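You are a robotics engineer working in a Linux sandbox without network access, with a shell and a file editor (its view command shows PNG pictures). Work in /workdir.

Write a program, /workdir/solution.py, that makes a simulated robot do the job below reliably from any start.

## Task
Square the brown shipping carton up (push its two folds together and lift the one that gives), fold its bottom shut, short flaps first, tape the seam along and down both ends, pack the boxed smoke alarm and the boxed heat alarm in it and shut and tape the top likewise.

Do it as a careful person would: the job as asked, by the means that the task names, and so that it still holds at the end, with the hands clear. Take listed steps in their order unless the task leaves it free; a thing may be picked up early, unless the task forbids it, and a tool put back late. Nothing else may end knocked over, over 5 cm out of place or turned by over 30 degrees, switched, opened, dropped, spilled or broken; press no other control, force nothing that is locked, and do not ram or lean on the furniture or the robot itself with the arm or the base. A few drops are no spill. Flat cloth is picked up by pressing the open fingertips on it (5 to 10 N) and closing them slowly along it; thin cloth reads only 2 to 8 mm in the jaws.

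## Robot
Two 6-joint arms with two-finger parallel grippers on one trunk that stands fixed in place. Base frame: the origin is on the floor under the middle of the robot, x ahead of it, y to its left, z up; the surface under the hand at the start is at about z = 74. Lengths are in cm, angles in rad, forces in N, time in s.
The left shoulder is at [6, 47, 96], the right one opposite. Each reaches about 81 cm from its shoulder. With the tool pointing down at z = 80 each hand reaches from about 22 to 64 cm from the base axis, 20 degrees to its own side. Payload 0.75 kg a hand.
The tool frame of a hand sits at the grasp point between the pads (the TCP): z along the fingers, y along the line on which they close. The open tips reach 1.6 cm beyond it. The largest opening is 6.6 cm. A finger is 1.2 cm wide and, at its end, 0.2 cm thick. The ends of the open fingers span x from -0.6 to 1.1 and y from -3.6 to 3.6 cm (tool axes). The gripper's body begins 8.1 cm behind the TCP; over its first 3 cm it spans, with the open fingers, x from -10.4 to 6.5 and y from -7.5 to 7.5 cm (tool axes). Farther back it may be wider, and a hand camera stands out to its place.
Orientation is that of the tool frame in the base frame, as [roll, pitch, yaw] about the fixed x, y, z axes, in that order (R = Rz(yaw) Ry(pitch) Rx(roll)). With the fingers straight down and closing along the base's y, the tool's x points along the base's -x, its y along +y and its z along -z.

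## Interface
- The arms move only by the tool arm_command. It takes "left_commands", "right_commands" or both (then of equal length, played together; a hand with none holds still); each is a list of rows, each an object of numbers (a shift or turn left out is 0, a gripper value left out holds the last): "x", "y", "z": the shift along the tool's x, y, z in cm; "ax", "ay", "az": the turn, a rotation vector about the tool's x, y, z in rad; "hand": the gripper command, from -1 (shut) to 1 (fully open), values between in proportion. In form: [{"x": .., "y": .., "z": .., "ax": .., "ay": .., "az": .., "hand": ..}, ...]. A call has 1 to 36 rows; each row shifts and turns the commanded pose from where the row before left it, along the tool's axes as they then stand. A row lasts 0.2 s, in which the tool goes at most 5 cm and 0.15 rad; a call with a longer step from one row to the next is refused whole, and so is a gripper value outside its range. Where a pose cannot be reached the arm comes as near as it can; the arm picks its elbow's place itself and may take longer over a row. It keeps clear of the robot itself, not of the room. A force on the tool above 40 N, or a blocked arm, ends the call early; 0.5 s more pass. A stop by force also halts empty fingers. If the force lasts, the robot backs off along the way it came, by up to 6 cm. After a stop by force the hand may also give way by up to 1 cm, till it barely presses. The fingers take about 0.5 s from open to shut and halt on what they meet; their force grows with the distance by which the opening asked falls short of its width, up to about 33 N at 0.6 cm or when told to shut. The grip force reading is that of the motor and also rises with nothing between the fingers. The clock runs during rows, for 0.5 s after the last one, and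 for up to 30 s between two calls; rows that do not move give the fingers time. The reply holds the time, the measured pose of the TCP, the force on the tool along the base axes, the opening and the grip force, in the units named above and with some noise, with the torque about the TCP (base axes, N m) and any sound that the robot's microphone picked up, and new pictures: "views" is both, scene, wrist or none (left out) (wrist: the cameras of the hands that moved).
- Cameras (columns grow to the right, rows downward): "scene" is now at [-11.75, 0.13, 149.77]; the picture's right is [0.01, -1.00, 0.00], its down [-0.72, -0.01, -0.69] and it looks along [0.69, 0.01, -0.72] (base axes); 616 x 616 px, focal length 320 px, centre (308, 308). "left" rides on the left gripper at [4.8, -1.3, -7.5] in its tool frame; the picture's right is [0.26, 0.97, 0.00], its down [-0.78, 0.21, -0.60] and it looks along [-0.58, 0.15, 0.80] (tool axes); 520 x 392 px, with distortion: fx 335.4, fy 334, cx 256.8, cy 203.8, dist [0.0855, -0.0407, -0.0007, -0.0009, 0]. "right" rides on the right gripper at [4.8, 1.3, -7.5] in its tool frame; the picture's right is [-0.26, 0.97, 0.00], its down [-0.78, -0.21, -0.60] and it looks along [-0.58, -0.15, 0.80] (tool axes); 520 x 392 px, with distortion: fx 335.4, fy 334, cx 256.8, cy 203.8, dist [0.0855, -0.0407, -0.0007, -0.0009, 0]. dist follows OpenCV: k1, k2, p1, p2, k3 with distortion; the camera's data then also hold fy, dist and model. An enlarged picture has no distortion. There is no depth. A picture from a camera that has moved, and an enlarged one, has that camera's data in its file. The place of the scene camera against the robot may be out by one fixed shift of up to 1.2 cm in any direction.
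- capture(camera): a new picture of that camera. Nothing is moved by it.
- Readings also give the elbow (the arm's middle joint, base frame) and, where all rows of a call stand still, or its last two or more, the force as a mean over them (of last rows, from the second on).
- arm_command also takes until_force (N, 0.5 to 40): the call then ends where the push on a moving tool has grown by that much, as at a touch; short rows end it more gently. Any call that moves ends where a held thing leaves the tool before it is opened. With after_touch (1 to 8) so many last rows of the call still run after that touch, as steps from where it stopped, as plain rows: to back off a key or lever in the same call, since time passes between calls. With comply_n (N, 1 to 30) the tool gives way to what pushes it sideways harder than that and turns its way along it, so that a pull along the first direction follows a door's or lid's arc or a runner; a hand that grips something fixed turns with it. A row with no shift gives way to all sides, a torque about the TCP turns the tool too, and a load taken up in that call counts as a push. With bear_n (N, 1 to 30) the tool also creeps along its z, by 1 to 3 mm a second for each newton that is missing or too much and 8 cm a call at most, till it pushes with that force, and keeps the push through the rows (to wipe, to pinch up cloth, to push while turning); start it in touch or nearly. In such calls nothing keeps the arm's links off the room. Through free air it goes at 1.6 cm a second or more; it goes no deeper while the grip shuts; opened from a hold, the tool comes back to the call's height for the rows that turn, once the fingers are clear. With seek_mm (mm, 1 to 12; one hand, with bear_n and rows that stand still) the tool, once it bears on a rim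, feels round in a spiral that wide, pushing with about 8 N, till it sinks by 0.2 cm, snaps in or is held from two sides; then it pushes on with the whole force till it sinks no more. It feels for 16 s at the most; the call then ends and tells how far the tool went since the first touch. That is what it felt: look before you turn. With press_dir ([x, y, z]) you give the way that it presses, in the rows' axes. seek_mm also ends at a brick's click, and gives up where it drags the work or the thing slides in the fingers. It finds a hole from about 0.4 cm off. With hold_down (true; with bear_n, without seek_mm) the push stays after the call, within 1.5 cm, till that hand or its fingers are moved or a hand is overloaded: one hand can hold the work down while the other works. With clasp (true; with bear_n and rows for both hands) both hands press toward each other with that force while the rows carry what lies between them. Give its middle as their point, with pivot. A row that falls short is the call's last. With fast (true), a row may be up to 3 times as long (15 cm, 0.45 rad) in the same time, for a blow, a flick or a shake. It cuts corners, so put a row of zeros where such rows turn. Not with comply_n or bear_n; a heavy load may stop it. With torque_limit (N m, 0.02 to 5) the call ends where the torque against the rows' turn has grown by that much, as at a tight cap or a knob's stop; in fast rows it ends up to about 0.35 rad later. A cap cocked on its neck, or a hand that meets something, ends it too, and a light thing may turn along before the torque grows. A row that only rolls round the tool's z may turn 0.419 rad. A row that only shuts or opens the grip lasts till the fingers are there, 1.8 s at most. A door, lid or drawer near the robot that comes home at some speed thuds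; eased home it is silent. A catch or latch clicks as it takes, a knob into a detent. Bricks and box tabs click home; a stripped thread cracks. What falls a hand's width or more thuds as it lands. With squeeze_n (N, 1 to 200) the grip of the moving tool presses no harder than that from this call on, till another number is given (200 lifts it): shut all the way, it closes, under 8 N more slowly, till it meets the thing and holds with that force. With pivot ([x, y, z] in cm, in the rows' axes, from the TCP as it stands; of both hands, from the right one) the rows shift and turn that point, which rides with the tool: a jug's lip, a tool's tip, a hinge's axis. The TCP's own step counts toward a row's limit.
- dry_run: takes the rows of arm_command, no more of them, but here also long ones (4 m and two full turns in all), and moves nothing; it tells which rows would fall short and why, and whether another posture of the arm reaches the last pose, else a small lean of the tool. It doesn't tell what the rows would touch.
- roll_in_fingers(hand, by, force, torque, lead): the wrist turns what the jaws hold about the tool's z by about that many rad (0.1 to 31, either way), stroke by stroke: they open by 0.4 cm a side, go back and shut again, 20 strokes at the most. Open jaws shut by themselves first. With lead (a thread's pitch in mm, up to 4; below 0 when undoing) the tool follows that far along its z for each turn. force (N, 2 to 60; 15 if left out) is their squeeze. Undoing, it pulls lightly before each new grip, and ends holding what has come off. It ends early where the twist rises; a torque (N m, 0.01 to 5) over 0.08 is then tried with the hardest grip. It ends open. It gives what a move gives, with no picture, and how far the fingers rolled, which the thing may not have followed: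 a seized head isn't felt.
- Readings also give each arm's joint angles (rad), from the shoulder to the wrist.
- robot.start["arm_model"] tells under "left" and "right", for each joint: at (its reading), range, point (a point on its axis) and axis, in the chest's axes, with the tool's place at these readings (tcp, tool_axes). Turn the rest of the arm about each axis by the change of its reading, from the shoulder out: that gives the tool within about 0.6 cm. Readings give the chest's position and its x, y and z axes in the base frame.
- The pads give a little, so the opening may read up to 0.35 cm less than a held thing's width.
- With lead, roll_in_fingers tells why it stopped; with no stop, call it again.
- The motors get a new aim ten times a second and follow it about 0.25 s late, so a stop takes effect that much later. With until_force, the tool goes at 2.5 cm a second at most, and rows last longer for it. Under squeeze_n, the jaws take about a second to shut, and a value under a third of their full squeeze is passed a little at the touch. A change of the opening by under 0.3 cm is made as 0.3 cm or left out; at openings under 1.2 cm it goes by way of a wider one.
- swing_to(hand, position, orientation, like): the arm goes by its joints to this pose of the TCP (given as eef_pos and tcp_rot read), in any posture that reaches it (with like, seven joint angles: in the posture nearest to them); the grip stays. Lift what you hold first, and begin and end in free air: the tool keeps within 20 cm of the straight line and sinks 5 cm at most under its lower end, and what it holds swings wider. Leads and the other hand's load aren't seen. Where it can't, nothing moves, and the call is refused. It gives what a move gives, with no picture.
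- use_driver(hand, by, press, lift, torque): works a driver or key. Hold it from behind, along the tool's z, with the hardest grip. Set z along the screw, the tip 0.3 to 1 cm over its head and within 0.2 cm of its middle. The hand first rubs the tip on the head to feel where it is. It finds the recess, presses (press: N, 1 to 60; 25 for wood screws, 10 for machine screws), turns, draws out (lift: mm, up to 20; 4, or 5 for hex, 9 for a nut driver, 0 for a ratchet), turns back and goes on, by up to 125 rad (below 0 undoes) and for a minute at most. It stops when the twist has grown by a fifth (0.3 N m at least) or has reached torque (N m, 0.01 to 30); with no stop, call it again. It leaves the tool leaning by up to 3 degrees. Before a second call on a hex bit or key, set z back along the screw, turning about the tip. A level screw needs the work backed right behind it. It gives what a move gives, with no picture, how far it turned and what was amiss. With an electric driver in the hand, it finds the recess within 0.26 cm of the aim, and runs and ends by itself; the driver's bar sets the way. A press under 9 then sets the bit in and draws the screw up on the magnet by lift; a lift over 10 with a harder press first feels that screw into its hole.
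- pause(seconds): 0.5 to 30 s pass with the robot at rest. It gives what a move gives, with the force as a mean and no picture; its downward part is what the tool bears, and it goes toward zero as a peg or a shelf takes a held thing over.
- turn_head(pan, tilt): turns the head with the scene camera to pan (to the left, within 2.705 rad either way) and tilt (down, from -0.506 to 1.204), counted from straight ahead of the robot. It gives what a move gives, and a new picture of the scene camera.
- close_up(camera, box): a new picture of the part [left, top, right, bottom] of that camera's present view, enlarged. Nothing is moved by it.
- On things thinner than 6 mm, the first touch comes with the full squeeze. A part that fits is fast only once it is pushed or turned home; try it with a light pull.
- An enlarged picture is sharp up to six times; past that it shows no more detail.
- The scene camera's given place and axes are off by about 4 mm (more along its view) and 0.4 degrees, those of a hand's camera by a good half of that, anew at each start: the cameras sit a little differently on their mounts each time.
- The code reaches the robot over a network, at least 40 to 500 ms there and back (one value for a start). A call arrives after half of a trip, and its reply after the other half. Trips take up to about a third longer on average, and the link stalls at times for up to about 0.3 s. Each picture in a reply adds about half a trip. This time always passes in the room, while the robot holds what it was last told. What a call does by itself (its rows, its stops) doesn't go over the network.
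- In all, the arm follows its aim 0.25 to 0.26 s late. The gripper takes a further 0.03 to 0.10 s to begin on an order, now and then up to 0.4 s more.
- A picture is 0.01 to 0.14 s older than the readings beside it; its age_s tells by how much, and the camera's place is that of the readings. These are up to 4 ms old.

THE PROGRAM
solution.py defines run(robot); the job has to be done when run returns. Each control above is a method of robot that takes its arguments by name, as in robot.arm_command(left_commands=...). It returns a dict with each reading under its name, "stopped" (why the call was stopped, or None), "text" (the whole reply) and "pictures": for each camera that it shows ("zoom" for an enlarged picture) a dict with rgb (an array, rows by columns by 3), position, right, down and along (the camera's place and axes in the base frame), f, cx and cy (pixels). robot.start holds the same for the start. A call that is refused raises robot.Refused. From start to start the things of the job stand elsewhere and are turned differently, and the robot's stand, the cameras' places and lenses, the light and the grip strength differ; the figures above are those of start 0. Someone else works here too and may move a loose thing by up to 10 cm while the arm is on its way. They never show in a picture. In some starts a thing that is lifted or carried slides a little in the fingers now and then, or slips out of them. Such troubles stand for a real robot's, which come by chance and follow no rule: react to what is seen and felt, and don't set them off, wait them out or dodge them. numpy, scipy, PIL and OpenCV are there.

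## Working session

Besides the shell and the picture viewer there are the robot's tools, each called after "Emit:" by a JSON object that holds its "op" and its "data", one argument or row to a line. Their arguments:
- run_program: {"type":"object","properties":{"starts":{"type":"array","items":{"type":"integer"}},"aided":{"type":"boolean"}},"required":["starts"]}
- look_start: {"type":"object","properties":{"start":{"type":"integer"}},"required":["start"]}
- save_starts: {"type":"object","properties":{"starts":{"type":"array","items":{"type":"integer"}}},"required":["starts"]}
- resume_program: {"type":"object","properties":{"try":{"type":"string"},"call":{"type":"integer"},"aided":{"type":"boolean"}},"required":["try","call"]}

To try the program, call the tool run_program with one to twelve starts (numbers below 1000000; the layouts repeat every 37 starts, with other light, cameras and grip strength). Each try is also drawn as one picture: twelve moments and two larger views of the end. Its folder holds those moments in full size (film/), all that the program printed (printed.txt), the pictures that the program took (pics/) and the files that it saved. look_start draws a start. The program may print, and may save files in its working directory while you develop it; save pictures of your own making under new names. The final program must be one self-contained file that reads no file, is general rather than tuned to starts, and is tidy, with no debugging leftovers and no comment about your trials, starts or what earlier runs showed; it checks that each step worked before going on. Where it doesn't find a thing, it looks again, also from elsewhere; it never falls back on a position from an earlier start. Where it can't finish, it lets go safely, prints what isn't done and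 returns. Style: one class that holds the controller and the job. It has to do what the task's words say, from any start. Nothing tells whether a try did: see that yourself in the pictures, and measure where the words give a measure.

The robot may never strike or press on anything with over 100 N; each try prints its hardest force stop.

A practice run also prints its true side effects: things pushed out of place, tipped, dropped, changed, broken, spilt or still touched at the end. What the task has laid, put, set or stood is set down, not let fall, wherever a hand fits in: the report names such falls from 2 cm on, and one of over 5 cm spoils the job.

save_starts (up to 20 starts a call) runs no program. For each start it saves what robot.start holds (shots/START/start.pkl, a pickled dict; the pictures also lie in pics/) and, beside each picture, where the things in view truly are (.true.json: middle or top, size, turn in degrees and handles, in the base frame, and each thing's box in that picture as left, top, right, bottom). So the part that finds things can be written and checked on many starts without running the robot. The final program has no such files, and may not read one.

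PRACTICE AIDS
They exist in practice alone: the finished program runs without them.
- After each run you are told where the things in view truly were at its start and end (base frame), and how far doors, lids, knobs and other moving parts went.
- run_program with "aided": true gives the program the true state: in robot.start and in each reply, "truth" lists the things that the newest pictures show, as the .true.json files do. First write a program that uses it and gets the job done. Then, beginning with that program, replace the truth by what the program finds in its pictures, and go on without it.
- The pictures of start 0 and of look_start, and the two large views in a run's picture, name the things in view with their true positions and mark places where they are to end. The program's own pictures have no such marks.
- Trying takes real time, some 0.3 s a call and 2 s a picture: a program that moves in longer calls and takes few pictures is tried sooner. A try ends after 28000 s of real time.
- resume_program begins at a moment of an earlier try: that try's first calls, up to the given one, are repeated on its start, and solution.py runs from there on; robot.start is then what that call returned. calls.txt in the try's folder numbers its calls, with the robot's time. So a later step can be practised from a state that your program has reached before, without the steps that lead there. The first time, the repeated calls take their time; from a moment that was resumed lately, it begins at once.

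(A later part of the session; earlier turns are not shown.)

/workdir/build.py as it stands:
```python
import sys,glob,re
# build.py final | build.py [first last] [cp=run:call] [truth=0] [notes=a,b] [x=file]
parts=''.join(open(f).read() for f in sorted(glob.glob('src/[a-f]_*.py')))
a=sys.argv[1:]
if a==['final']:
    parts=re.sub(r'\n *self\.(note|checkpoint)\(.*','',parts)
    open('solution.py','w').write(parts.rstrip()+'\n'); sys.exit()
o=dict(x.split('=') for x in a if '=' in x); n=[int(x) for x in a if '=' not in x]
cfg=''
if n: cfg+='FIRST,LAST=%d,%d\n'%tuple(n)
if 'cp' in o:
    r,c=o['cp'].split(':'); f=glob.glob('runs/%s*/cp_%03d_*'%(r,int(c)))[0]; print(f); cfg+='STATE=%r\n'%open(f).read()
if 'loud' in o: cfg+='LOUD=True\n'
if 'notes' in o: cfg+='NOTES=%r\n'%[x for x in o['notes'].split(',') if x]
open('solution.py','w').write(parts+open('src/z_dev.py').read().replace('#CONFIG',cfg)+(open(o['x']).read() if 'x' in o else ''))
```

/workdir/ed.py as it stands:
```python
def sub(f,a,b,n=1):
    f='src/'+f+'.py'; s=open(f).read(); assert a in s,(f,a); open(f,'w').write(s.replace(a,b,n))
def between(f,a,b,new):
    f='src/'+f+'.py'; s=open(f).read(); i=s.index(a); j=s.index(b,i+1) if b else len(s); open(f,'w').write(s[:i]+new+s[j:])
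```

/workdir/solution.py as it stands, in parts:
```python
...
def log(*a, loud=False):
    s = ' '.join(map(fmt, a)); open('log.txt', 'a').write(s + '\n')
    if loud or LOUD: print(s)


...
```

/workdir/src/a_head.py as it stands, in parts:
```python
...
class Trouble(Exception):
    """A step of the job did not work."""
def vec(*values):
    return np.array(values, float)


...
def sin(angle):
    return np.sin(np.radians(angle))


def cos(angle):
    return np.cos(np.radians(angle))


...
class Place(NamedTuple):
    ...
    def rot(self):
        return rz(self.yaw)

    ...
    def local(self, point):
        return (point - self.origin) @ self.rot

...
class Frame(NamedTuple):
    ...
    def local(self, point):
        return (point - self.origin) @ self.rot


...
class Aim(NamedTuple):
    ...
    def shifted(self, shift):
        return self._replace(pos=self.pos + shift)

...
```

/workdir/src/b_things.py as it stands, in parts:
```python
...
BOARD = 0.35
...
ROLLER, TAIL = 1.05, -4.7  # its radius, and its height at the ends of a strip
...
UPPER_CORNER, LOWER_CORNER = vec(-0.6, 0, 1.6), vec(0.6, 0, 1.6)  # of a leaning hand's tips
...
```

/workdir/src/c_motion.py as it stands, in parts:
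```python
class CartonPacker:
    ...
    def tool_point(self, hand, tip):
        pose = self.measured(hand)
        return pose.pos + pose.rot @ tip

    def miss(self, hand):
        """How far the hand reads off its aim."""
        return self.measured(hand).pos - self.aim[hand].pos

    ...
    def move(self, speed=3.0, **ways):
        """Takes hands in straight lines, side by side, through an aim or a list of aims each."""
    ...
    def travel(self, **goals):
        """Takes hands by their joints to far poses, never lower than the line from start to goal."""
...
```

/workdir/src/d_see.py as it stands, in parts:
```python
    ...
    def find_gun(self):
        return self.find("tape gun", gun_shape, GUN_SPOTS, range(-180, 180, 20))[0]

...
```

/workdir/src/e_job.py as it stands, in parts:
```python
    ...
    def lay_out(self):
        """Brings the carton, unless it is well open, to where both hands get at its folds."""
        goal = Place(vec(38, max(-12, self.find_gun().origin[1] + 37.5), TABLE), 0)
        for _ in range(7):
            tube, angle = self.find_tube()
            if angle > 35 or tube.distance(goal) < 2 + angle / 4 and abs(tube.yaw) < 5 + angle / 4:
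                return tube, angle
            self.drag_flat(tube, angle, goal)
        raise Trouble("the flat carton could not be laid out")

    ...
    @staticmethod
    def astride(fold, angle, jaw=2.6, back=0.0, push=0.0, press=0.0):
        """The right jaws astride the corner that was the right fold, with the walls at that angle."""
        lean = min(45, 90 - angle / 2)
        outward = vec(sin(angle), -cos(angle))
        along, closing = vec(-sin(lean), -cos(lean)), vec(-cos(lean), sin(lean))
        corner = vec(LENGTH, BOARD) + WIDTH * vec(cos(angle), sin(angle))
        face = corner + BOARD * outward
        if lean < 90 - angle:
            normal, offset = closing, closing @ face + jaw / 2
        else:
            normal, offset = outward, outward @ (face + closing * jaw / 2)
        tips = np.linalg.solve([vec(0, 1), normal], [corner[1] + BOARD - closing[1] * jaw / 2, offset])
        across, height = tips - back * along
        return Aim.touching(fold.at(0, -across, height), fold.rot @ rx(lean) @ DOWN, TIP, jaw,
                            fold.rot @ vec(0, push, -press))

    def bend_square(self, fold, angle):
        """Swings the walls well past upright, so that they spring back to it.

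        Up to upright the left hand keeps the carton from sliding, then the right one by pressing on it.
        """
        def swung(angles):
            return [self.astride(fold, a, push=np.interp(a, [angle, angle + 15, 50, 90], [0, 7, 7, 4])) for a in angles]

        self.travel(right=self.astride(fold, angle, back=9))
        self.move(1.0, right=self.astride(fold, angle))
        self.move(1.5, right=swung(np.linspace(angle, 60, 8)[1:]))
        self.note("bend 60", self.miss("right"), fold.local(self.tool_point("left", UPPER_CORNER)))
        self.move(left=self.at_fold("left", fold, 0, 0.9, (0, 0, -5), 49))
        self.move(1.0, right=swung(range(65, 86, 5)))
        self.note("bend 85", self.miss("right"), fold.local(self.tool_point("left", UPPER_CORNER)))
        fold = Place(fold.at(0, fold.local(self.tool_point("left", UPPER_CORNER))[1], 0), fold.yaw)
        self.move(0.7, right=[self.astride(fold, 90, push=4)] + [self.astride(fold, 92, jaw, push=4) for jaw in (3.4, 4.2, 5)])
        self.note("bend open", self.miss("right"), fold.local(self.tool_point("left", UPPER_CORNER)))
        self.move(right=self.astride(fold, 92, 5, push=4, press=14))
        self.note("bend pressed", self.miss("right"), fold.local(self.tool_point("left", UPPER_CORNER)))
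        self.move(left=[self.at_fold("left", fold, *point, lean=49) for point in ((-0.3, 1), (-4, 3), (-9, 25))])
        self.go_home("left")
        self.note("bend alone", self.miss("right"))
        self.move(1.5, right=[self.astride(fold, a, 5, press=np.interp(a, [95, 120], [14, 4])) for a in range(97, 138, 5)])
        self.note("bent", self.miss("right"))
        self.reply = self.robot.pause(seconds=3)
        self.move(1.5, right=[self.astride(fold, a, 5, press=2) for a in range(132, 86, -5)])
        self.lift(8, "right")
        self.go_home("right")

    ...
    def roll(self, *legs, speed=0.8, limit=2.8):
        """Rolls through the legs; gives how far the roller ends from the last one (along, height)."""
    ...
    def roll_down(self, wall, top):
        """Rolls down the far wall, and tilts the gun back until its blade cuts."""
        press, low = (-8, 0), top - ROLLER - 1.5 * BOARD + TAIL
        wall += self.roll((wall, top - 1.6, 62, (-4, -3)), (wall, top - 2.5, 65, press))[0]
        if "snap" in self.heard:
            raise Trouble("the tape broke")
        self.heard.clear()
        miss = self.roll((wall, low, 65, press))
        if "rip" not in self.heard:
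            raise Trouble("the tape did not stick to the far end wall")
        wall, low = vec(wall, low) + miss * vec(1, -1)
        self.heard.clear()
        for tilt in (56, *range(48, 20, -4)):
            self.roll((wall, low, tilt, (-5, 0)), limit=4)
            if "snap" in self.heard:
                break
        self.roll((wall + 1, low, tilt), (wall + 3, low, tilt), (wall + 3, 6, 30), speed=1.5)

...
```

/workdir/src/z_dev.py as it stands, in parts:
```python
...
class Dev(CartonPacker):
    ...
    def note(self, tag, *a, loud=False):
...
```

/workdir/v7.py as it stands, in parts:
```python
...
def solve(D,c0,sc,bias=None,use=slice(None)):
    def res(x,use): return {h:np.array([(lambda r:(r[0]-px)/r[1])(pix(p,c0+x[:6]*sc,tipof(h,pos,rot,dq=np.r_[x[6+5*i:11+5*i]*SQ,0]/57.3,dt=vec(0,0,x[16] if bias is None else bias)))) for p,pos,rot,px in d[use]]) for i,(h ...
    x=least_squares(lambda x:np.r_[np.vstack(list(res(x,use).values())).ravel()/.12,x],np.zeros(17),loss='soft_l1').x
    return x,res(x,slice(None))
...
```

View /workdir/m.png

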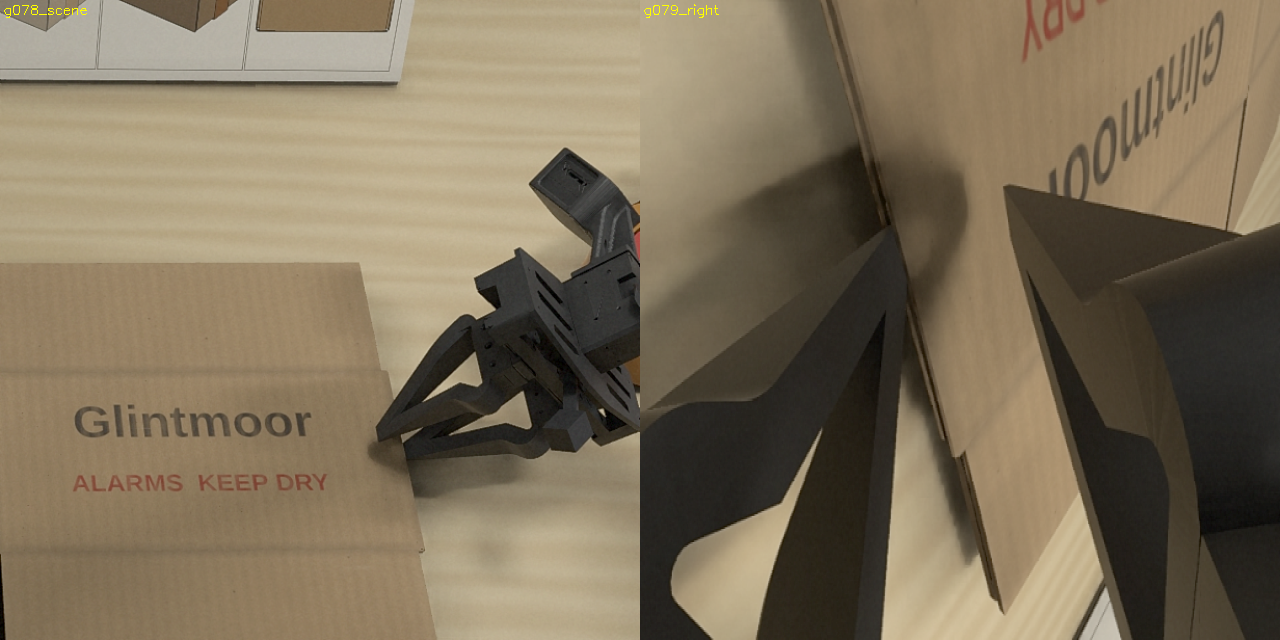

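```bash
cd /workdir && cat > p1.py <<'EOF'
import sys; sys.path.insert(0,'/workdir')
from ed import *
sub('e_job','''        self.note("bend pressed", self.miss("right"), fold.local(self.tool_point("left", UPPER_CORNER)))
''','''        self.note("bend pressed", self.miss("right"), fold.local(self.tool_point("left", UPPER_CORNER)))
        if self.miss("right")[2] > 1.3:
            raise Trouble("a fingertip is caught in the fold")
''')
EOF
python3 p1.py && python3 build.py 2 3 cp=123_start55:76 notes=x && cat rl.py && python3 rl.py 123 | head -40; grep -n -B32 -A3 'retry' runs/123_start37/log.txt | cut -c1-150
```

```text
runs/123_start55/cp_076_2_squaring_the_carton_up.b64
import sys,glob,re
# rl.py RUNGLOB : one line per taping pass
for f in sorted(glob.glob('runs/%s*/log.txt'%sys.argv[1])):
    s=''
    for l in open(f):
        m=re.match(r'\d+ gun held \[(.*?)\] \[(.*?)\]',l)
        if m: s=f.split('/')[1][:3]+'/'+f.split('start')[1].split('/')[0]+' g%.1f '%float(m[1].split()[0])
        m=re.match(r'\d+ roll \[(.*?)\] \[(.*?)\] (.*)',l)
        if m:
            a,b=[list(map(float,x.split())) for x in m.groups()[:2]]
            s+='%.1f,%.1f,%.1f'%tuple(b)+m[3].strip().replace('rip','r').replace('snap','S').replace(', ','').replace(' ','')+' '
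        if re.match(r'\d+ (on top|far edge)',l): s+='| '
        if s and re.match(r'\d+ (taped|retry)',l): print(s,'=>',l.split()[2]); s=''
123/37 g-4.8 0.2,-0.7,0.1r 0.0,0.1,-0.2r 0.1,0.0,-0.1 0.5,0.8,0.3r 1.1,4.1,0.5 -0.2,-0.4,-0.6 -0.0,-0.6,-0.1rr | 0.8,-1.1,1.3rrrrr 0.5,-0.5,0.3r 0.6,-0.5,0.5 0.6,-0.6,0.5 0.3,0.8,-0.9 0.3,0.5,-1.2 | 0.9,-0.2,0.4r 0.9,-0.0,0.6r 0.8,-0.3,0.7 0.8,-0.2,0.5S 0.6,-0.5,0.5  => 1.00
123/37 g-5.1 0.1,-1.2,-0.0r -0.1,0.2,-0.4r 0.2,0.4,0.3r 0.5,1.3,0.7 0.9,4.6,0.7 -0.4,-0.0,-0.7r 0.1,-0.1,-0.0r | 0.8,-0.8,1.0rrrrr 0.6,-0.3,0.3r 0.6,-0.4,0.4 0.5,0.7,-0.1 0.2,0.6,-1.4 | 0.8,0.0,0.2r 1.0,0.0,0.5  => tape
123/37 g-5.0 -0.1,-1.1,0.1r -0.1,0.1,-0.2r -0.1,-0.0,-0.2r 0.2,0.3,0.4r 0.8,3.2,1.1 -0.2,0.1,-0.3r -0.2,-0.3,0.0r | 0.6,-0.9,0.8rrrr 0.4,-0.6,0.2r 0.6,-0.5,0.3r 0.5,-0.5,0.3 0.6,-0.5,0.3 0.2,0.8,-0.9 0.2,0.5,-1.3 | 0.6,-0.4,0.3r 0.8,-0.0,0.5r 0.8,-0.3,0.6SrSr 0.6,-0.4,0.3S  => 1.00
123/39 g-4.8 0.2,-0.3,0.1r -0.1,0.1,-0.3r -0.0,-0.0,-0.2r 0.1,0.1,-0.1 0.4,0.8,0.2r 0.7,2.1,0.5 0.1,0.2,-0.3r -0.1,0.1,-0.0r | 0.1,-0.7,0.8rrrrr -0.0,-0.5,0.3r -0.1,-0.4,0.2 -0.1,-0.4,0.2 -0.2,1.2,-1.6 | 0.1,-0.5,-0.2r 0.2,-0.1,0.2r 0.1,-0.3,0.1 0.1,-0.2,-0.1S -0.1,-0.0,-0.1  => 1.00
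123/39 g-4.5 0.0,-1.2,0.1r -0.0,0.2,-0.2r -0.1,-0.0,-0.3r 0.4,1.0,0.8r 0.7,4.6,1.0 -0.1,0.4,-0.4r -0.1,0.1,0.0rr | 0.2,-1.0,0.8rrrr -0.1,-0.8,0.2r -0.1,-0.7,0.3r -0.0,-0.8,0.3 -0.1,-0.7,0.3 -0.7,1.0,-1.8 | -0.0,-0.4,-0.1r 0.1,-0.2,0.1r 0.1,-0.2,-0.1SrSr 0.2,-0.2,0.0S  => 1.00
123/45 g-5.3 0.6,1.2,0.2r 0.0,0.0,-0.0r 0.1,0.1,0.2 0.4,0.6,0.5r 0.4,0.9,0.6 0.9,4.5,0.6 -0.1,-0.1,-0.2 -0.1,-0.4,0.0rr | 0.1,0.1,0.2rrrrr 0.1,0.0,0.1r -0.1,0.9,-1.2 | 0.3,-0.3,0.5r 0.5,-0.1,0.9r 0.5,-0.1,0.7 0.5,-0.0,0.5 0.5,0.0,0.5S 0.1,-0.2,0.1  => 1.00
123/45 g-5.2 0.3,0.9,0.0r -0.1,0.1,-0.3r -0.1,-0.1,-0.3r 0.4,0.5,0.5r 0.5,1.0,0.6 0.8,4.5,0.8 0.1,0.2,-0.1r -0.1,-0.2,-0.0rr | 0.2,-0.3,0.0rrrrr 0.2,-0.4,-0.2r -0.0,0.7,-1.0 -0.1,0.5,-1.6 | 0.2,-0.1,-0.1r 0.4,-0.1,0.2r 0.2,-0.1,0.1 0.3,-0.0,0.0 0.2,0.1,0.0S 0.0,-0.2,0.0  => 1.00
123/49 g-4.7 0.3,0.3,0.2r -0.1,0.0,-0.1r -0.2,0.0,-0.1r -0.0,0.3,0.2r 0.2,0.8,0.3 0.6,3.2,0.8 -0.1,0.5,-0.1r -0.1,0.1,-0.0rr | 0.0,-0.5,0.5rrrrr -0.1,-0.5,0.1r -0.0,-0.5,0.2 -0.3,0.8,-1.2 | 0.1,-0.1,0.0r 0.2,-0.0,0.5r 0.1,-0.1,0.5 0.2,-0.2,0.3 0.2,-0.0,0.3S -0.2,-0.3,0.0  => 1.00
123/49 g-4.7 0.4,0.1,0.2r 0.0,0.0,-0.1r -0.0,-0.0,-0.2r 0.1,0.4,0.5r 0.4,0.9,0.6 1.0,4.5,1.1 0.1,0.2,-0.0r 0.1,0.0,0.0r | 0.5,-0.2,0.5rrrr 0.5,-0.1,0.2r 0.1,1.1,-1.5 | 0.8,0.1,0.1r 0.8,0.1,0.4r 0.8,-0.2,0.5 0.7,-0.2,0.4S 0.7,0.2,0.3  => 1.00
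123/50 g-4.5 0.3,0.9,0.3r -0.1,0.0,0.1r -0.1,0.0,-0.1r 0.1,0.2,0.2r 0.4,1.1,0.7 0.8,4.6,0.6 0.0,0.1,-0.0r -0.0,-0.1,-0.0rr | -0.1,0.1,0.1rrrr -0.1,-0.1,-0.1r -0.3,1.0,-1.2 | 0.1,0.1,-0.1r 0.2,-0.0,0.5r 0.2,-0.1,0.4 0.3,-0.1,0.2 0.3,0.0,0.2S 0.0,-0.3,0.2  => 1.00
123/50 g-4.8 0.3,0.6,0.2r -0.2,0.1,-0.1r -0.1,0.1,0.1 0.7,2.1,1.2r -0.1,0.5,-0.3r -0.3,0.2,-0.0r | -0.1,0.2,0.1rrrrr -0.6,1.2,-1.2 | 0.0,0.4,-0.1r 0.1,0.0,0.2r 0.1,-0.1,0.3 0.1,-0.1,0.2 0.1,0.1,0.2S -0.0,-0.1,0.2  => 1.00
123/51 g-4.8 0.4,0.6,0.0r -0.1,0.1,-0.2r -0.1,0.0,-0.0r -0.1,0.1,-0.1 -0.0,0.1,0.0 0.3,0.9,0.5r 0.8,4.4,0.5 0.1,-0.2,0.1r -0.1,-0.3,-0.1rr | 0.3,-0.6,0.3rrrrr 0.2,-0.6,0.1r 0.2,-0.5,0.1 0.2,-0.5,0.1 0.1,0.7,-1.0 0.2,0.4,-1.2 | 0.4,-0.4,0.0r 0.5,-0.1,0.6r 0.5,-0.2,0.6 0.5,-0.2,0.4S 0.2,-0.6,0.3  => 1.00
123/51 g-5.0 0.1,0.1,0.0r -0.1,-0.0,-0.2r 0.0,-0.0,-0.1r 0.5,0.9,0.8r 1.1,3.1,1.0 0.1,0.2,-0.2r -0.2,-0.1,-0.1rr | 0.2,-0.6,0.2rrrrr -0.0,-0.5,0.1r 0.1,-0.6,0.0 0.2,-0.6,0.0 -0.1,0.2,-1.1 | 0.3,-0.2,0.1r 0.5,-0.0,0.4r 0.3,-0.1,0.4 0.2,-0.1,0.2 0.2,0.0,0.1S -0.0,-0.5,0.1  => 1.00
123/52 g-4.9 0.3,0.5,0.1r 0.1,0.0,0.1r 0.1,0.0,0.1r 0.2,0.2,0.3r 0.4,0.9,0.6 1.0,4.5,0.5 0.1,0.0,-0.1r 0.0,-0.4,-0.0r | 0.3,-0.3,0.5rrrr 0.2,-0.3,0.1r -0.0,1.4,-1.1 0.1,0.8,-1.3 | 0.3,0.1,-0.1r 0.5,-0.0,0.2r 0.3,-0.1,0.3 0.3,-0.2,0.2S 0.2,-0.1,0.1  => 1.00
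123/52 g-5.0 0.3,-0.1,0.1r -0.1,-0.0,-0.3r -0.1,-0.0,-0.2r 0.1,0.2,0.2r 0.5,1.1,0.7 0.9,4.4,0.8 0.0,0.3,-0.2r -0.1,0.0,-0.0r | 0.2,-0.3,0.4rrrr -0.1,-0.5,0.1r -0.1,-0.3,0.0 -0.5,1.1,-1.6 | 0.2,-0.3,-0.2r 0.2,-0.0,-0.0r 0.1,-0.1,-0.1 0.1,-0.1,-0.1S -0.1,-0.1,0.0  => 1.00
123/53 g-5.0 0.1,0.3,0.1r -0.1,0.1,-0.5r -0.2,0.0,-0.2r 0.4,0.8,0.4r 0.6,1.6,0.6 0.9,4.8,0.4 -0.1,0.0,-0.5r 0.1,-0.1,-0.1r | 0.5,-0.5,0.9rrrrr 0.3,-0.2,0.4r 0.1,1.0,-1.2 | 0.5,-0.1,0.4r 0.8,-0.0,0.9r 0.8,-0.2,0.7 0.7,-0.2,0.6S 0.5,-0.1,0.2  => 1.00
123/53 g-5.0 0.4,-0.6,-0.1r 0.3,0.1,-0.3r 0.2,0.0,-0.3r 0.7,0.8,0.6r 1.3,4.1,0.9 0.2,0.3,-0.4r 0.3,0.1,-0.1r | 0.6,-0.0,0.7rrrr 0.4,0.1,0.3r 0.0,1.3,-1.5 | 0.5,0.1,0.2r 0.6,0.0,0.4r 0.6,-0.2,0.2 0.5,-0.2,0.1S 0.6,0.3,0.2  => 1.00
123/54 g-5.0 0.2,0.7,0.3r -0.2,-0.0,-0.1r 0.2,0.2,0.2r 0.3,0.6,0.3 0.3,0.9,0.3 0.8,4.8,0.5 -0.1,-0.0,-0.4 -0.1,-0.2,-0.0rr | 0.3,-0.6,0.3rrrrr 0.1,-0.5,0.1r 0.3,-0.6,0.1 0.2,-0.5,0.1 -0.0,0.5,-1.5 | 0.3,-0.5,0.1r 0.4,-0.3,0.4r 0.4,-0.1,0.4 0.4,-0.1,0.1 0.3,0.0,0.1S 0.2,-0.5,0.0  => 1.00
123/54 g-4.9 0.2,0.3,0.2r -0.2,0.0,-0.2r -0.0,0.2,0.3r 0.8,2.2,1.2 -0.1,0.4,-0.3r -0.1,-0.0,-0.0rr | 0.0,-0.3,0.2rrrrr 0.0,-0.4,0.0r -0.2,1.0,-1.3 | 0.2,-0.0,-0.1r 0.3,-0.2,0.3r 0.1,-0.1,0.2 0.1,-0.1,-0.0 0.0,0.0,-0.0S -0.0,-0.0,0.1  => 1.00
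123/56 g-4.6 0.5,0.4,0.0r 0.0,0.0,-0.2r 0.1,0.0,0.0r 0.5,0.4,0.5r 0.6,1.0,0.6 1.1,3.9,0.7 0.2,0.1,-0.1r 0.1,-0.2,-0.0r | 0.4,-0.3,0.5rrrrr 0.3,-0.1,0.1r 0.3,-0.1,0.2 0.3,0.7,-0.3 0.2,0.8,-1.1 0.3,0.9,-1.1 | 0.6,-0.4,0.3r 0.7,-0.1,0.7r 0.6,-0.2,0.7 0.6,-0.2,0.5 0.6,-0.1,0.5S 0.4,-0.1,0.3  => 1.00
123/56 g-4.7 0.0,-0.1,-0.0r -0.3,0.0,-0.4r -0.3,0.0,-0.4r -0.2,-0.0,-0.4 0.3,1.1,0.7r 0.7,4.5,0.8 -0.1,0.4,-0.2r -0.1,-0.1,-0.0rr | -0.1,-0.8,0.1rrrr 0.1,-1.0,0.0r 0.0,-1.0,0.1r 0.0,-1.0,0.1 0.1,-1.0,0.1 -0.0,-0.1,-0.4 -0.2,-0.1,-1.3 | 0.3,-0.3,0.0r 0.3,-0.2,0.4r 0.3,-0.3,0.4SrSrSr 0.3,-0.9,0.1S  => 1.00
123/57 g-5.3 0.3,1.0,0.1r -0.1,0.1,-0.1r -0.0,0.1,0.0 0.5,1.0,0.6r 0.9,4.3,0.7 -0.3,-0.1,-0.3r -0.1,-0.4,0.0rr | 0.2,0.1,0.1rrrr 0.1,1.1,-0.9 0.1,1.0,-1.3 | 0.4,-0.3,0.3r 0.6,-0.2,0.7r 0.6,-0.1,0.7 0.5,0.0,0.5 0.6,0.0,0.5S 0.3,-0.3,0.4  => 1.00
123/57 g-5.0 0.3,0.8,0.1r -0.0,-0.0,0.0r 0.2,0.1,0.2 0.6,1.1,0.9r 0.9,4.3,1.0 0.1,0.0,-0.2r -0.2,-0.3,0.0rr | 0.4,-0.1,0.1rrrrr 0.6,-0.3,-0.0 0.1,0.6,-1.4 | 0.8,0.1,0.1r 0.8,0.0,0.5r 0.7,-0.1,0.6 0.7,-0.1,0.4 0.7,0.0,0.4S 0.4,-0.5,0.4  => 0.80
215-387 seen carton (38.2 -4.1 86.4|-5) 0.91 82.20  ERR -0.13 0.34 -0.2 | (38.3 -4.5 80.5|-5) wall - B - - - - T - 87 48 50
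216-387 folded 82.20  
217-== 387 t=759 9 taping the top
218-388 seen carton (38.2 -4.1 86.4|-5) 0.91 80.29  ERR -0.13 0.34 -0.2 | (38.3 -4.5 80.5|-5) wall - B - - - - T - 87 48 50
219-391 still (38.2 -4.1 86.4|-5) (38.2 -4.2 86.4|-5) 408.71 409.04 0.89  
220-393 slide moved [ 6.37 10.25 -1.64] [ -5.45 -10.76  -1.6 ]  
221-397 seen carton (37.9 -14.4 86.4|49) 0.84 66.34  ERR -0.06 0.18 1.2 | (38.0 -14.6 80.5|48) wall - B - - - 90 T 87 87 48 50
222-400 still (37.9 -14.4 86.4|49) (38.0 -14.4 86.4|49) 335.01 335.94 0.71  
223-401 held shut [-0.09  7.26  0.65]  
224-403 seen tape gun (43.3 -53.4 74.0|1) 0.91  ERR -0.13 0.58 0.5
225-404 seen carton (37.8 -14.0 86.4|49) 0.58 93.42  ERR -0.24 0.55 0.6 | (38.0 -14.6 80.5|48) wall 90 B 90 - 90 90 T 90 90 89 90
226-407 q arrival 0.62 [0.55 0.04 0.29]  
227-409 still (43.3 -53.4 74.0|1) (43.4 -53.4 74.0|2) 96.67 96.83 0.87  
228-410 q arrival 0.32 [0.14 0.29 0.04]  
229-418 gun held [-5.06 -1.69  3.26] [ 0.  -5.6 -0. ] 0.41  
230-420 q arrival 1.62 [ 0.53 -0.59  1.4 ]  
231-424 roll [-13.4  -4.7  -5. ] [ 0.14 -1.25 -0.04] rip 
232-425 roll [-14.6  -1.5  -5. ] [-0.09  0.21 -0.38] rip 
233-426 roll [-14.4   0.   -5. ] [0.16 0.41 0.35] rip 
234-427 roll [-14.4   0.4  -5. ] [0.47 1.32 0.73]  
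235-428 roll [-14.4   0.8  -5. ] [0.89 4.62 0.71]  
236-429 roll [-11.2   1.6  -5. ] [-0.39 -0.   -0.65] rip 
237-430 roll [-4.   0.9 -5. ] [ 0.06 -0.08 -0.01] rip 
238-430 on top  
239-435 roll [ 8.   0.9 35. ] [ 0.81 -0.83  1.02] rip, rip, rip, rip, rip 
240-436 roll [ 9.8  1.9 50. ] [ 0.63 -0.27  0.27] rip 
241-437 roll [10.6  1.9 56. ] [ 0.64 -0.37  0.42]  
242-438 roll [11.1  1.9 56. ] [ 0.51  0.66 -0.06]  
243-439 roll [11.6  1.9 56. ] [ 0.2   0.6  -1.38]  
244-439 far edge  
245-440 roll [11.5 -0.7 65. ] [0.82 0.02 0.25] rip 
246-441 roll [11.5 -4.4 65. ] [1.03 0.02 0.45]  
247:442 retry tape the tape did not stick to the far end wall  | (38.0 -14.6 80.5|49) wall 90 B 90 - 90 90 T 90 90 90 90 gun x 1.0 tilt 97
248-450 q arrival 0.70 [ 0.25  0.64 -0.12] snap 
249-454 q down [76.7   0.16  3.7   5.2 ]  
250-455 q down [76.5   0.16  0.72  4.6 ]  
```

Emit:
{"op": "resume_program", "data": {
  "try": "123_start55",
  "call": 76,
  "aided": true
}}

```text
start 55: the program ran to its end; ended at 315 s after 106 calls; force stops 0; side effects: sh smoke is still touched; sh heat is still touched; picture: runs/126_start55/film.png
truly, at the start (base frame, cm): brown shipping carton middle [44.0, -5.5, 74.2], turned -90.0 degrees; boxed smoke alarm middle [48.3, 14.7, 79.2], turned -145.0 degrees; brown shipping carton inside top [38.3, -5.5, 82.8], turned -90.0 degrees; boxed heat alarm middle [48.6, 25.2, 79.2], turned 161.0 degrees; brown shipping carton left bottom flap middle [33.8, -2.0, 74.9], turned to 0.0 degrees (shut 90.0, open 0.0); brown shipping carton front bottom flap middle [33.4, -5.5, 74.2], turned to 0.0 degrees (shut 90.0, open 0.0); brown shipping carton back bottom flap middle [33.4, -22.5, 75.2], turned to 0.0 degrees (shut 90.0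, open 0.0); brown shipping carton left wall middle [44.0, -2.0, 74.9], turned to 2.0 degrees (shut 90.0, open 0.0); brown shipping carton back wall middle [44.0, -22.5, 75.2], turned to 178.0 degrees (shut 90.0, open 0.0); brown shipping carton left top flap middle [54.2, -2.0, 74.9], turned to 0.0 degrees (shut 90.0, open 0.0); brown shipping carton front top flap middle [54.6, -5.5, 74.2], turned to 0.0 degrees (shut 90.0, open 0.0); brown shipping carton back top flap middle [54.6, -22.5, 75.2], turned to 0.0 degrees (shut 90.0, open 0.0)
truly, at the end (base frame, cm): brown shipping carton middle [29.3, -4.8, 88.9], turned -91.0 degrees; boxed smoke alarm middle [-6.2, -2.6, 88.5], turned -86.0 degrees; boxed heat alarm middle [7.1, -2.3, 88.5], turned 94.0 degrees; brown shipping carton right bottom flap middle [37.7, -16.8, 99.1], turned to -0.0 degrees (shut 90.0, open 0.0); brown shipping carton right wall middle [37.8, -16.8, 88.9], turned to 92.1 degrees (shut 90.0, open 0.0); brown shipping carton left bottom flap middle [38.1, 7.6, 99.1], turned to 0.0 degrees (shut 90.0, open 0.0); brown shipping carton front bottom flap middle [29.3, -4.8, 99.5], turned to 0.1 degrees (shut 90.0, open 0.0); brown shipping carton left wall middle [38.1, 7.6, 88.9], turned to 92.1 degrees (shut 90.0, open 0.0); brown shipping carton back bottom flap middle [46.6, -4.4, 99.5], turned to 0.1 degrees (shut 90.0, open 0.0); red tape gun middle [47.4, -48.8, 76.9], turned 5.0 degrees; brown shipping carton right top flap middle [37.7, -16.8, 78.7], turned to -0.0 degrees (shut 90.0, open 0.0)
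truly, parts that move: brown shipping carton left bottom flap turns from 90 (shut) to 0 (open) degrees: 0 at the start, 0 to 0 on the way, 0 at the end; brown shipping carton front bottom flap turns from 90 (shut) to 0 (open) degrees: 0 at the start, 0 to 0.1 on the way, 0.1 at the end; brown shipping carton back bottom flap turns from 90 (shut) to 0 (open) degrees: 0 at the start, 0 to 0.1 on the way, 0.1 at the end; brown shipping carton left wall turns from 90 (shut) to 0 (open) degrees: 2 at the start, 2 to 135 on the way, 92.1 at the end; brown shipping carton back wall turns from 90 (shut) to 0 (open) degrees: 178 at the start, 45 to 178 on the way, 87.9 at the end; brown shipping carton left top flap turns from 90 (shut) to 0 (open) degrees: 0 at the start, 0 to 0 on the way, 0 at the end; brown shipping carton front top flap turns from 90 (shut) to 0 (open) degrees: 0 at the start, 0 to 0.4 on the way, 0.2 at the end; brown shipping carton back top flap turns from 90 (shut) to 0 (open) degrees: 0 at the start, 0 to 0.8 on the way, 0.8 at the end
127 retry square_up a fingertip is caught in the fold  |  [38.4 12.7 84. ] [38.3  1.2 92.1] wall 97 B 0 -0 0 0 T 0 -0 0 0
182 end  | (38.0 -4.6 88.9|-1) wall 92 B 0 -0 0 0 T - -0 - -
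```

```bash
cd /workdir && cat src/b_things.py && cat > p1.py <<'EOF'
import sys; sys.path.insert(0,'/workdir')
from ed import *
sub('e_job','''    def astride(fold, angle, jaw=2.6, back=0.0, push=0.0, press=0.0):''','''    def astride(fold, angle, jaw=2.6, push=0.0, press=0.0):''')
sub('e_job','''        along, closing = vec(-sin(lean), -cos(lean)), vec(-cos(lean), sin(lean))
''','''        closing = vec(-cos(lean), sin(lean))
''')
sub('e_job','''        tips = np.linalg.solve([vec(0, 1), normal], [corner[1] + BOARD - closing[1] * jaw / 2, offset])
        across, height = tips - back * along
''','''        across, height = np.linalg.solve([vec(0, 1), normal], [corner[1] + BOARD - closing[1] * jaw / 2, offset])
''')
sub('e_job','''        self.travel(right=self.astride(fold, angle, back=9))
        self.move(1.0, right=self.astride(fold, angle))
''','''        beside = self.astride(fold, angle).shifted(fold.rot @ vec(0, -1.3, 0))
        self.travel(right=beside.shifted(-9 * beside.rot[:, 2]))
        self.move(1.0, right=[beside, self.astride(fold, angle)])
        self.note("bend in", self.miss("right"))
''')
sub('e_job','''self.find_gun().origin[1] + 37.5''','''self.gun_home.origin[1] + 37.5''')
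sub('e_job','''        miss = self.roll((wall, low, 65, press))
        if "rip" not in self.heard:
            raise Trouble("the tape did not stick to the far end wall")
        wall, low = vec(wall, low) + miss * vec(1, -1)
''','''        for low in top - ROLLER - 1.5 * BOARD + TAIL - vec(0, 0.8, 1.6):
            miss = self.roll((wall, low, 65, press))
            if "rip" in self.heard:
                break
        else:
            raise Trouble("the tape did not stick to the far end wall")
        wall, low = vec(wall, low) + miss * vec(1, -1)
''')
sub('e_job','''        press, low = (-8, 0), top - ROLLER - 1.5 * BOARD + TAIL
''','''        press = -8, 0
''')
EOF
python3 p1.py && python3 build.py 9 9 cp=123_start37:387 notes=x
```

```text
# ---------------------------------------------------------------------------- the things

TABLE, DECK, DECK_EDGE = 74.0, 83.3, 18.3  # the deck is the plate that carries the arms
DECK_BLOCK = Place(vec(DECK_EDGE - 25, 0, TABLE), 0), vec(50, 140, DECK - TABLE)
BOARD = 0.35
LENGTH, WIDTH, HEIGHT, FLAP = 24.0, 17.0, 12.6, 8.6  # of the carton, inside
END, FLANK = LENGTH / 2 + BOARD, WIDTH / 2 + BOARD  # outer faces, from its middle
FLAT = LENGTH + WIDTH
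TUBE = HEIGHT + 2 * FLAP - 0.2
AJAR = 4  # the least angle of the short walls that tells an opened carton from a flat one
HINGES = {"bottom": TABLE + 20.85, "top": TABLE + 12.43}  # of the short flaps, with that end up
CLASPS = {"bottom": (TABLE + TUBE / 2, 0, OPEN), "top": (TABLE + 9.3, -90, 4.4)}  # z, pitch and opening of the hands
WORK, TAPING = Place(vec(37.5, -5, TABLE), 0), Place(vec(37.5, -14.5, TABLE), 49)  # where both arms get at it
BOX, BAND = vec(10.4, 5.2, 10.4), 2.2  # the narrow faces are coloured, and a band at the top of the broad ones
SLOTS = vec(-6, -3, DECK), vec(7, -3, DECK)  # where the boxes wait
TIPPING = (3.4, 2.6), (2.5, 6.5), (1.5, 9.7), (1.5, 8.5), (-1, 8.3)  # the way of the fingers that stand a fallen box up
BOX_WEIGHT, GUN_WEIGHT = 1.7, 4.0
BOXES = {"smoke alarm": "red", "heat alarm": "blue"}

# The gun's frame: x from the handle to the roller, z along the roller; it travels toward -y.
GUN_MIDDLE, GUN_ROLLER = vec(0, 0, 2.9), vec(14.3, -5.15, 2.95)
ROLLER, TAIL = 1.05, -4.7  # its radius, and its height at the ends of a strip
HANDLE = 2.2  # as the jaws read it
GUN_TIP, GUN_SPAN = 15.3, 28.3  # its x, and its distance from where the end of the handle is gripped
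GUN_GIVE = 0.2  # cm by which the roller yields to each newton, unseen by the joints
GUN_GRASP = Aim(vec(-4.2, -1.69, 2.7), ry(-45) @ DOWN @ rz(180))
GUN_SAG = 8  # by which it turns in the pads, until its handle lies against the palm

TIP = vec(0, 0, 1.6)
UPPER_CORNER, LOWER_CORNER = vec(-0.6, 0, 1.6), vec(0.6, 0, 1.6)  # of a leaning hand's tips


def clearance(points, place, size):
    """Distance of points from a cuboid that stands on `place`."""
    outside = np.abs(place.local(points) - size[2] / 2 * UP) - size / 2
    return (np.linalg.norm(np.maximum(outside, 0), axis=1) + np.minimum(outside.max(axis=1), 0)).min()
runs/123_start37/cp_387_9_taping_the_top.b64
```

Emit:
{"op": "resume_program", "data": {
  "try": "123_start37",
  "call": 387,
  "aided": true
}}

```text
start 37: the program ran to its end; ended at 930 s after 84 calls; force stops 0; side effects: none; picture: runs/127_start37/film.png
truly, at the start (base frame, cm): boxed smoke alarm middle [31.4, 16.4, 79.2], turned 143.0 degrees; brown shipping carton inside top [33.3, -10.5, 82.8], turned -90.0 degrees; boxed heat alarm middle [49.1, 19.3, 79.2], turned 123.0 degrees; brown shipping carton left bottom flap middle [28.8, -7.0, 74.9], turned to 0.0 degrees (shut 90.0, open 0.0); brown shipping carton front bottom flap middle [28.4, -10.5, 74.2], turned to 0.0 degrees (shut 90.0, open 0.0); brown shipping carton left wall middle [39.0, -7.0, 74.9], turned to 2.0 degrees (shut 90.0, open 0.0); brown shipping carton back bottom flap middle [28.4, -27.5, 75.2], turned to 0.0 degrees (shut 90.0, open 0.0); brown shipping carton back wall middle [39.0, -27.5, 75.2], turned to 178.0 degrees (shut 90.0, open 0.0); brown shipping carton left top flap middle [49.2, -7.0, 74.9], turned to 0.0 degrees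 (shut 90.0, open 0.0); brown shipping carton front top flap middle [49.6, -10.5, 74.2], turned to 0.0 degrees (shut 90.0, open 0.0); brown shipping carton back top flap middle [49.6, -27.5, 75.2], turned to 0.0 degrees (shut 90.0, open 0.0)
truly, at the end (base frame, cm): brown shipping carton middle [43.8, -8.1, 80.5], turned -42.0 degrees; brown shipping carton back top flap middle [35.1, -17.9, 86.8], turned to 90.1 degrees (shut 90.0, open 0.0); brown shipping carton right top flap middle [43.9, -19.9, 86.4], turned to 89.8 degrees (shut 90.0, open 0.0); brown shipping carton back wall middle [32.2, -21.1, 80.5], turned to 90.2 degrees (shut 90.0, open 0.0); brown shipping carton front top flap middle [40.9, -11.4, 86.8], turned to 89.9 degrees (shut 90.0, open 0.0); brown shipping carton left top flap middle [32.1, -9.4, 86.4], turned to 89.8 degrees (shut 90.0, open 0.0); brown shipping carton right wall middle [47.1, -22.8, 80.5], turned to 89.8 degrees (shut 90.0, open 0.0); red tape gun middle [43.5, -54.1, 76.9], turned 0.0 degrees
truly, parts that move: brown shipping carton left bottom flap turns from 90 (shut) to 0 (open) degrees: 0 at the start, 0 to 98.8 on the way, 89.7 at the end; brown shipping carton front bottom flap turns from 90 (shut) to 0 (open) degrees: 0 at the start, -4.2 to 90.3 on the way, 90 at the end; brown shipping carton left wall turns from 90 (shut) to 0 (open) degrees: 2 at the start, 2 to 134.3 on the way, 89.8 at the end; brown shipping carton back bottom flap turns from 90 (shut) to 0 (open) degrees: 0 at the start, -8.1 to 90.3 on the way, 90 at the end; brown shipping carton back wall turns from 90 (shut) to 0 (open) degrees: 178 at the start, 45.7 to 178 on the way, 90.2 at the end; brown shipping carton left top flap turns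 from 90 (shut) to 0 (open) degrees: 0 at the start, 0 to 97.8 on the way, 89.8 at the end; brown shipping carton front top flap turns from 90 (shut) to 0 (open) degrees: 0 at the start, -11.6 to 89.9 on the way, 89.9 at the end; brown shipping carton back top flap turns from 90 (shut) to 0 (open) degrees: 0 at the start, -8.2 to 90.3 on the way, 90.1 at the end
471 end  | (38.0 -14.6 80.5|48) wall - B - - - 90 T 90 90 90 90
```

```bash
cd /workdir && python3 rl.py 127; grep -A8 'far edge' runs/127_start37/log.txt; echo; for f in runs/12[13]_*/log.txt; do grep -A2 'far edge' $f | grep roll | awk 'NR%2==0' | cut -c1-70; done | head -50
```

```text
127/37 g-4.9 0.4,-1.1,0.2r 0.1,0.2,-0.1r 0.4,0.7,0.6r 1.0,3.6,1.1 -0.2,-0.0,-0.6r -0.2,-0.3,-0.0rr | 0.9,-0.9,1.1rrrrr 0.5,-0.4,0.3r 0.5,-0.6,0.5 0.6,-0.6,0.5 -0.1,0.9,-1.4 | 0.7,-0.2,0.3r 0.9,0.0,0.5r 0.9,-0.3,0.5 0.8,-0.3,0.4S 0.5,-0.1,0.3  => 1.00
439 far edge  
440 roll [11.8 -0.5 65. ] [ 0.66 -0.2   0.31] rip 
441 roll [11.6 -4.2 65. ] [0.94 0.03 0.49] rip 
442 roll [11.7 -4.7 56. ] [ 0.88 -0.28  0.47]  
443 roll [11.7 -4.7 48. ] [ 0.78 -0.3   0.36] snap 
444 roll [14.7  6.  30. ] [ 0.48 -0.1   0.34]  
450 q arrival 0.59 [ 0.21  0.55 -0.03]  
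455 q down [76.73  0.42  7.3   5.9 ]  
456 q down [76.59  0.48  8.32  5.6 ]  

234 roll [13.7 -4.8 65. ] [ 0.15 -0.13 -0.05] rip 
446 roll [13.1 -4.3 65. ] [0.24 0.01 0.11] rip 
228 roll [12.9 -4.2 65. ] [ 0.2  -0.04  0.03] rip 
428 roll [12.2 -4.3 65. ] [ 0.44 -0.01  0.23] rip 
285 roll [13.6 -4.4 65. ] [0.22 0.02 0.3 ] rip 
489 roll [13.3 -4.4 65. ] [-0.4  -0.02  0.14] rip 
245 roll [12.8 -4.3 65. ] [ 0.34 -0.01  0.18] rip 
449 roll [12.4 -4.2 65. ] [ 0.44 -0.02  0.33] rip 
236 roll [13.4 -4.1 65. ] [ 0.3  -0.31  0.54] rip 
457 retry tape the roller left its track  | (37.3 -14.6 80.5|51) wall 
523 roll [13.7 -4.1 65. ] [ 0.62 -0.08  0.57] rip 
235 roll [13.1 -4.3 65. ] [ 0.36 -0.04  0.35] rip 
446 roll [12.4 -4.4 65. ] [ 0.24 -0.25  0.34] rip 
251 roll [12.8 -4.  65. ] [ 0.54 -0.24  0.86] rip 
478 roll [13.8 -3.1 65. ] [ 0.6  -0.09 -0.01] rip 
225 roll [13.4 -4.4 65. ] [ 0.28  0.05 -0.03] rip 
430 roll [12.8 -4.5 65. ] [-0.01 -0.02 -0.35] rip 
240 roll [13.2 -4.2 65. ] [ 0.63 -0.25  0.54] rip 
488 roll [14.1 -3.3 65. ] [ 0.03 -0.24 -0.15] rip 
227 roll [12.  -4.4 65. ] [ 0.92 -0.03  0.62] rip 
441 roll [11.5 -4.4 65. ] [1.03 0.02 0.45]  
511 roll [12.  -4.3 65. ] [ 0.8  -0.    0.48] rip 
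243 roll [12.4 -4.1 65. ] [ 0.16 -0.15  0.22] rip 
453 roll [12.  -4.1 65. ] [ 0.06 -0.18  0.1 ] rip 
224 roll [12.7 -5.  65. ] [ 0.49 -0.08  0.92] rip 
431 roll [12.8 -4.7 65. ] [ 0.37 -0.09  0.23] rip 
224 roll [12.4 -4.5 65. ] [ 0.21 -0.02  0.51] rip 
433 roll [12.3 -4.1 65. ] [0.84 0.05 0.38] rip 
231 roll [13.  -4.9 65. ] [ 0.21 -0.01  0.48] rip 
433 roll [12.4 -5.2 65. ] [0.08 0.03 0.25] rip 
235 roll [13.  -4.6 65. ] [ 0.5  -0.15  0.57] rip 
443 roll [11.9 -5.1 65. ] [ 0.47 -0.02  0.4 ] rip 
219 roll [12.8 -4.4 65. ] [ 0.46 -0.    0.19] rip 
428 roll [12.1 -4.4 65. ] [ 0.16 -0.03 -0.01] rip 
245 roll [12.2 -4.6 65. ] [ 0.77 -0.04  0.86] rip 
457 roll [11.7 -4.5 65. ] [0.58 0.   0.38] rip 
228 roll [12.6 -4.8 65. ] [ 0.39 -0.29  0.36] rip 
433 roll [12.1 -5.  65. ] [ 0.29 -0.18  0.27] rip 
230 roll [13.3 -4.6 65. ] [ 0.67 -0.09  0.71] rip 
449 roll [12.5 -4.9 65. ] [ 0.34 -0.17  0.44] rip 
242 roll [12.6 -5.1 65. ] [ 0.59 -0.18  0.68] rip 
443 roll [12.4 -4.8 65. ] [0.76 0.01 0.49] rip 
```

```bash
cd /workdir
cat > st.py <<'EOF'
import sys,glob,re,numpy as np
runs=sys.argv[1]
L=[(f.split('/')[1],l) for f in sorted(glob.glob('runs/%s_*/log.txt'%runs)) for l in open(f)]
def nums(s): return [float(x) for x in re.findall(r'-?\d+\.?\d*',s)]
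def show(tag,cols=None):
    R=[(n,nums(l.split(tag,1)[1].split('|')[0])) for n,l in L if re.match(r'\d+ '+tag,l)]
    if not R: return
    k=min(len(r) for _,r in R); A=np.array([r[:k] for _,r in R])
    np.set_printoptions(precision=2,suppress=True,linewidth=200)
    print(tag,len(A)); print('  min',A.min(0)); print('  med',np.median(A,0)); print('  max',A.max(0))
for t in sys.argv[2:]: show(t)
EOF
python3 st.py '12[13]' 'box held' 'q wrist' 'q arrival' 'gun held' 'long shut' 'pinched' 'folded' 'taped' 'packed' 'over' 'held shut' 'wedge' 'bend pressed'; grep -h 'q arrival' runs/12[13]_*/log.txt | awk '{print $4}' | sort -n | tail -30 | tr '\n' ' '
```

```text
box held 40
  min [-0.4   0.   -0.55  0.   -4.74  0.    0.35]
  med [ 0.11  0.   -0.06  0.   -1.57  0.    0.43]
  max [1.04 0.   1.05 0.   4.12 0.   0.53]
q wrist 89
  min [-1.02 -0.82  0.   -5.83  0.67]
  med [-0.01  0.07  0.    0.24  0.86]
  max [0.76 0.71 0.   7.19 0.94]
q arrival 1059
  min [ 0.02 -0.56 -1.56 -0.87]
  med [0.27 0.02 0.01 0.06]
  max [2.33 1.07 1.09 1.63]
gun held 58
  min [ -5.32  -1.69   2.52   0.   -13.8   -0.     0.39]
  med [-4.6  -1.69  2.78  0.   -7.46  0.    0.48]
  max [ 0.09 -1.69  3.55  0.    0.24 -0.    0.7 ]
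long shut 86
  min [-2.1  -9.09  0.7 ]
  med [-0.1   0.08  1.11]
  max [2.05 9.2  1.62]
pinched 106
  min [0.23]
  med [0.26]
  max [0.29]
folded 43
  min [60.77]
  med [75.38]
  max [82.2]
taped 42
  min [0.8]
  med [1.]
  max [1.]
packed 80
  min [0.]
  med [10.]
  max [39.]
over 40
  min [37.87 -9.24 94.96]
  med [38.44 -3.69 95.54]
  max [39.17  1.8  96.73]
held shut 59
  min [-0.46  7.16  0.29]
  med [-0.14  7.44  0.7 ]
  max [0.1  7.72 1.04]
wedge 43
  min [ 3.88  4.59 -1.19]
  med [ 4.41  4.93 -0.52]
  max [5.5  5.26 1.31]
bend pressed 24
  min [-0.54  0.15 -0.17 -0.04 -0.15  0.89]
  med [-0.18  0.42  0.01  0.39  0.    1.12]
  max [0.36 1.35 2.71 0.83 0.04 1.37]
1.02 1.03 1.03 1.04 1.04 1.05 1.07 1.07 1.10 1.11 1.13 1.14 1.14 1.17 1.19 1.23 1.26 1.26 1.30 1.32 1.53 1.60 1.62 1.73 1.77 1.82 1.91 1.93 2.12 2.33 
```

```bash
cd /workdir && grep -H 'q arrival' runs/12[13]_*/log.txt | awk '$4>1.15' | while read l; do f=${l%%:*}; n=$(echo "$l" | sed 's/^[^:]*:\([0-9]*\).*/\1/'); echo "$l  << $(grep -B1 "^$n q arrival" $f | head -1 | cut -c1-50)"; done | cut -c6-170; grep -h ' packed ' runs/12[13]_*/log.txt | awk '{print $5}' | sort -n | uniq -c | tr '\n' ' '; grep -h ' wedge' runs/12[13]_*/log.txt | cut -c1-40 | sort -k5 | tail -5
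```

```text
121_start43/log.txt:212 q arrival 1.30 [ 0.46 -0.6   1.06]  << 210 gun held [-4.01 -1.69  2.79] [ 0.   -5.63  0. 
121_start43/log.txt:500 q arrival 1.23 [ 0.67 -0.63  0.81]  << 498 gun held [-4.21 -1.69  2.6 ] [ 0.   -7.15 -0. 
121_start45/log.txt:208 q arrival 1.60 [ 0.56 -1.08  1.04]  << 206 gun held [-4.6  -1.69  2.69] [ 0.   -8.22  0. 
121_start45/log.txt:252 q arrival 1.91 [ 0.71 -1.06  1.42]  << 250 gun held [-4.82 -1.69  2.59] [ 0.   -7.18  0. 
121_start45/log.txt:298 q arrival 2.33 [ 1.01 -1.52  1.45]  << 296 gun held [-4.64 -1.69  2.69] [ 0.   -8.04  0. 
121_start45/log.txt:343 q arrival 1.93 [ 0.97 -1.25  1.09]  << 341 gun held [-4.63 -1.69  2.69] [ 0.   -7.84 -0. 
121_start45/log.txt:396 q arrival 2.12 [ 1.07 -1.56  0.96]  << 394 gun held [-4.67 -1.69  2.56] [ 0.   -7.71  0. 
123_start37/log.txt:130 q arrival 1.19 [0.56 0.34 0.99]  << 129 still (38.2 -9.4 74.0|-1) (38.2 -9.4 74.0|-1) 
123_start37/log.txt:206 q arrival 1.77 [ 0.5  -0.88  1.45]  << 204 gun held [-4.8  -1.69  3.25] [ 0.   -4.77  0. 
123_start37/log.txt:420 q arrival 1.62 [ 0.53 -0.59  1.4 ]  << 418 gun held [-5.06 -1.69  3.26] [ 0.  -5.6 -0. ] 
123_start37/log.txt:489 q arrival 1.82 [ 0.81 -0.81  1.41]  << 487 gun held [-4.95 -1.69  3.31] [ 0.  -5.8 -0. ] 
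123_start53/log.txt:226 q arrival 1.73 [ 0.39 -0.45  1.63]  << 224 gun held [-4.96 -1.69  2.89] [ 0.   -3.81 -0. 
123_start53/log.txt:253 q arrival 1.26 [-0.45  1.09 -0.44]  << 248 roll [15.2  6.  30. ] [ 0.51 -0.07  0.19]  
123_start53/log.txt:296 q arrival 1.17 [0.01 0.12 1.16]  << 294 seen carton (38.1 -4.8 86.4|-0) 0.92 2.67  ERR
123_start53/log.txt:439 q arrival 1.53 [0.4  0.11 1.47]  << 437 gun held [-5.03 -1.69  2.83] [ 0.   -8.76 -0. 
123_start57/log.txt:224 q arrival 1.32 [ 0.49 -0.64  1.04]  << 222 gun held [-5.32 -1.69  2.56] [ 0.   -8.43  0. 
123_start57/log.txt:424 q arrival 1.26 [ 0.49 -0.44  1.08]  << 422 gun held [-5.03 -1.69  2.53] [ 0.   -6.54 -0. 
     40 0       1 20       1 21       3 22       2 23       4 24       8 25       4 26       5 27       2 28       3 31       1 33       2 34       1 35       2 36       1 39 364 wedge [ 3.94  5.26 -0.4 ]  
156 wedge [4.94 4.95 1.13]  
161 wedge [5.22 4.95 1.25]  
146 wedge [5.5  4.89 1.28]  
156 wedge [5.33 4.77 1.31]  
```

```bash
cd /workdir && python3 build.py notes=x
```

```text
(no output)
```

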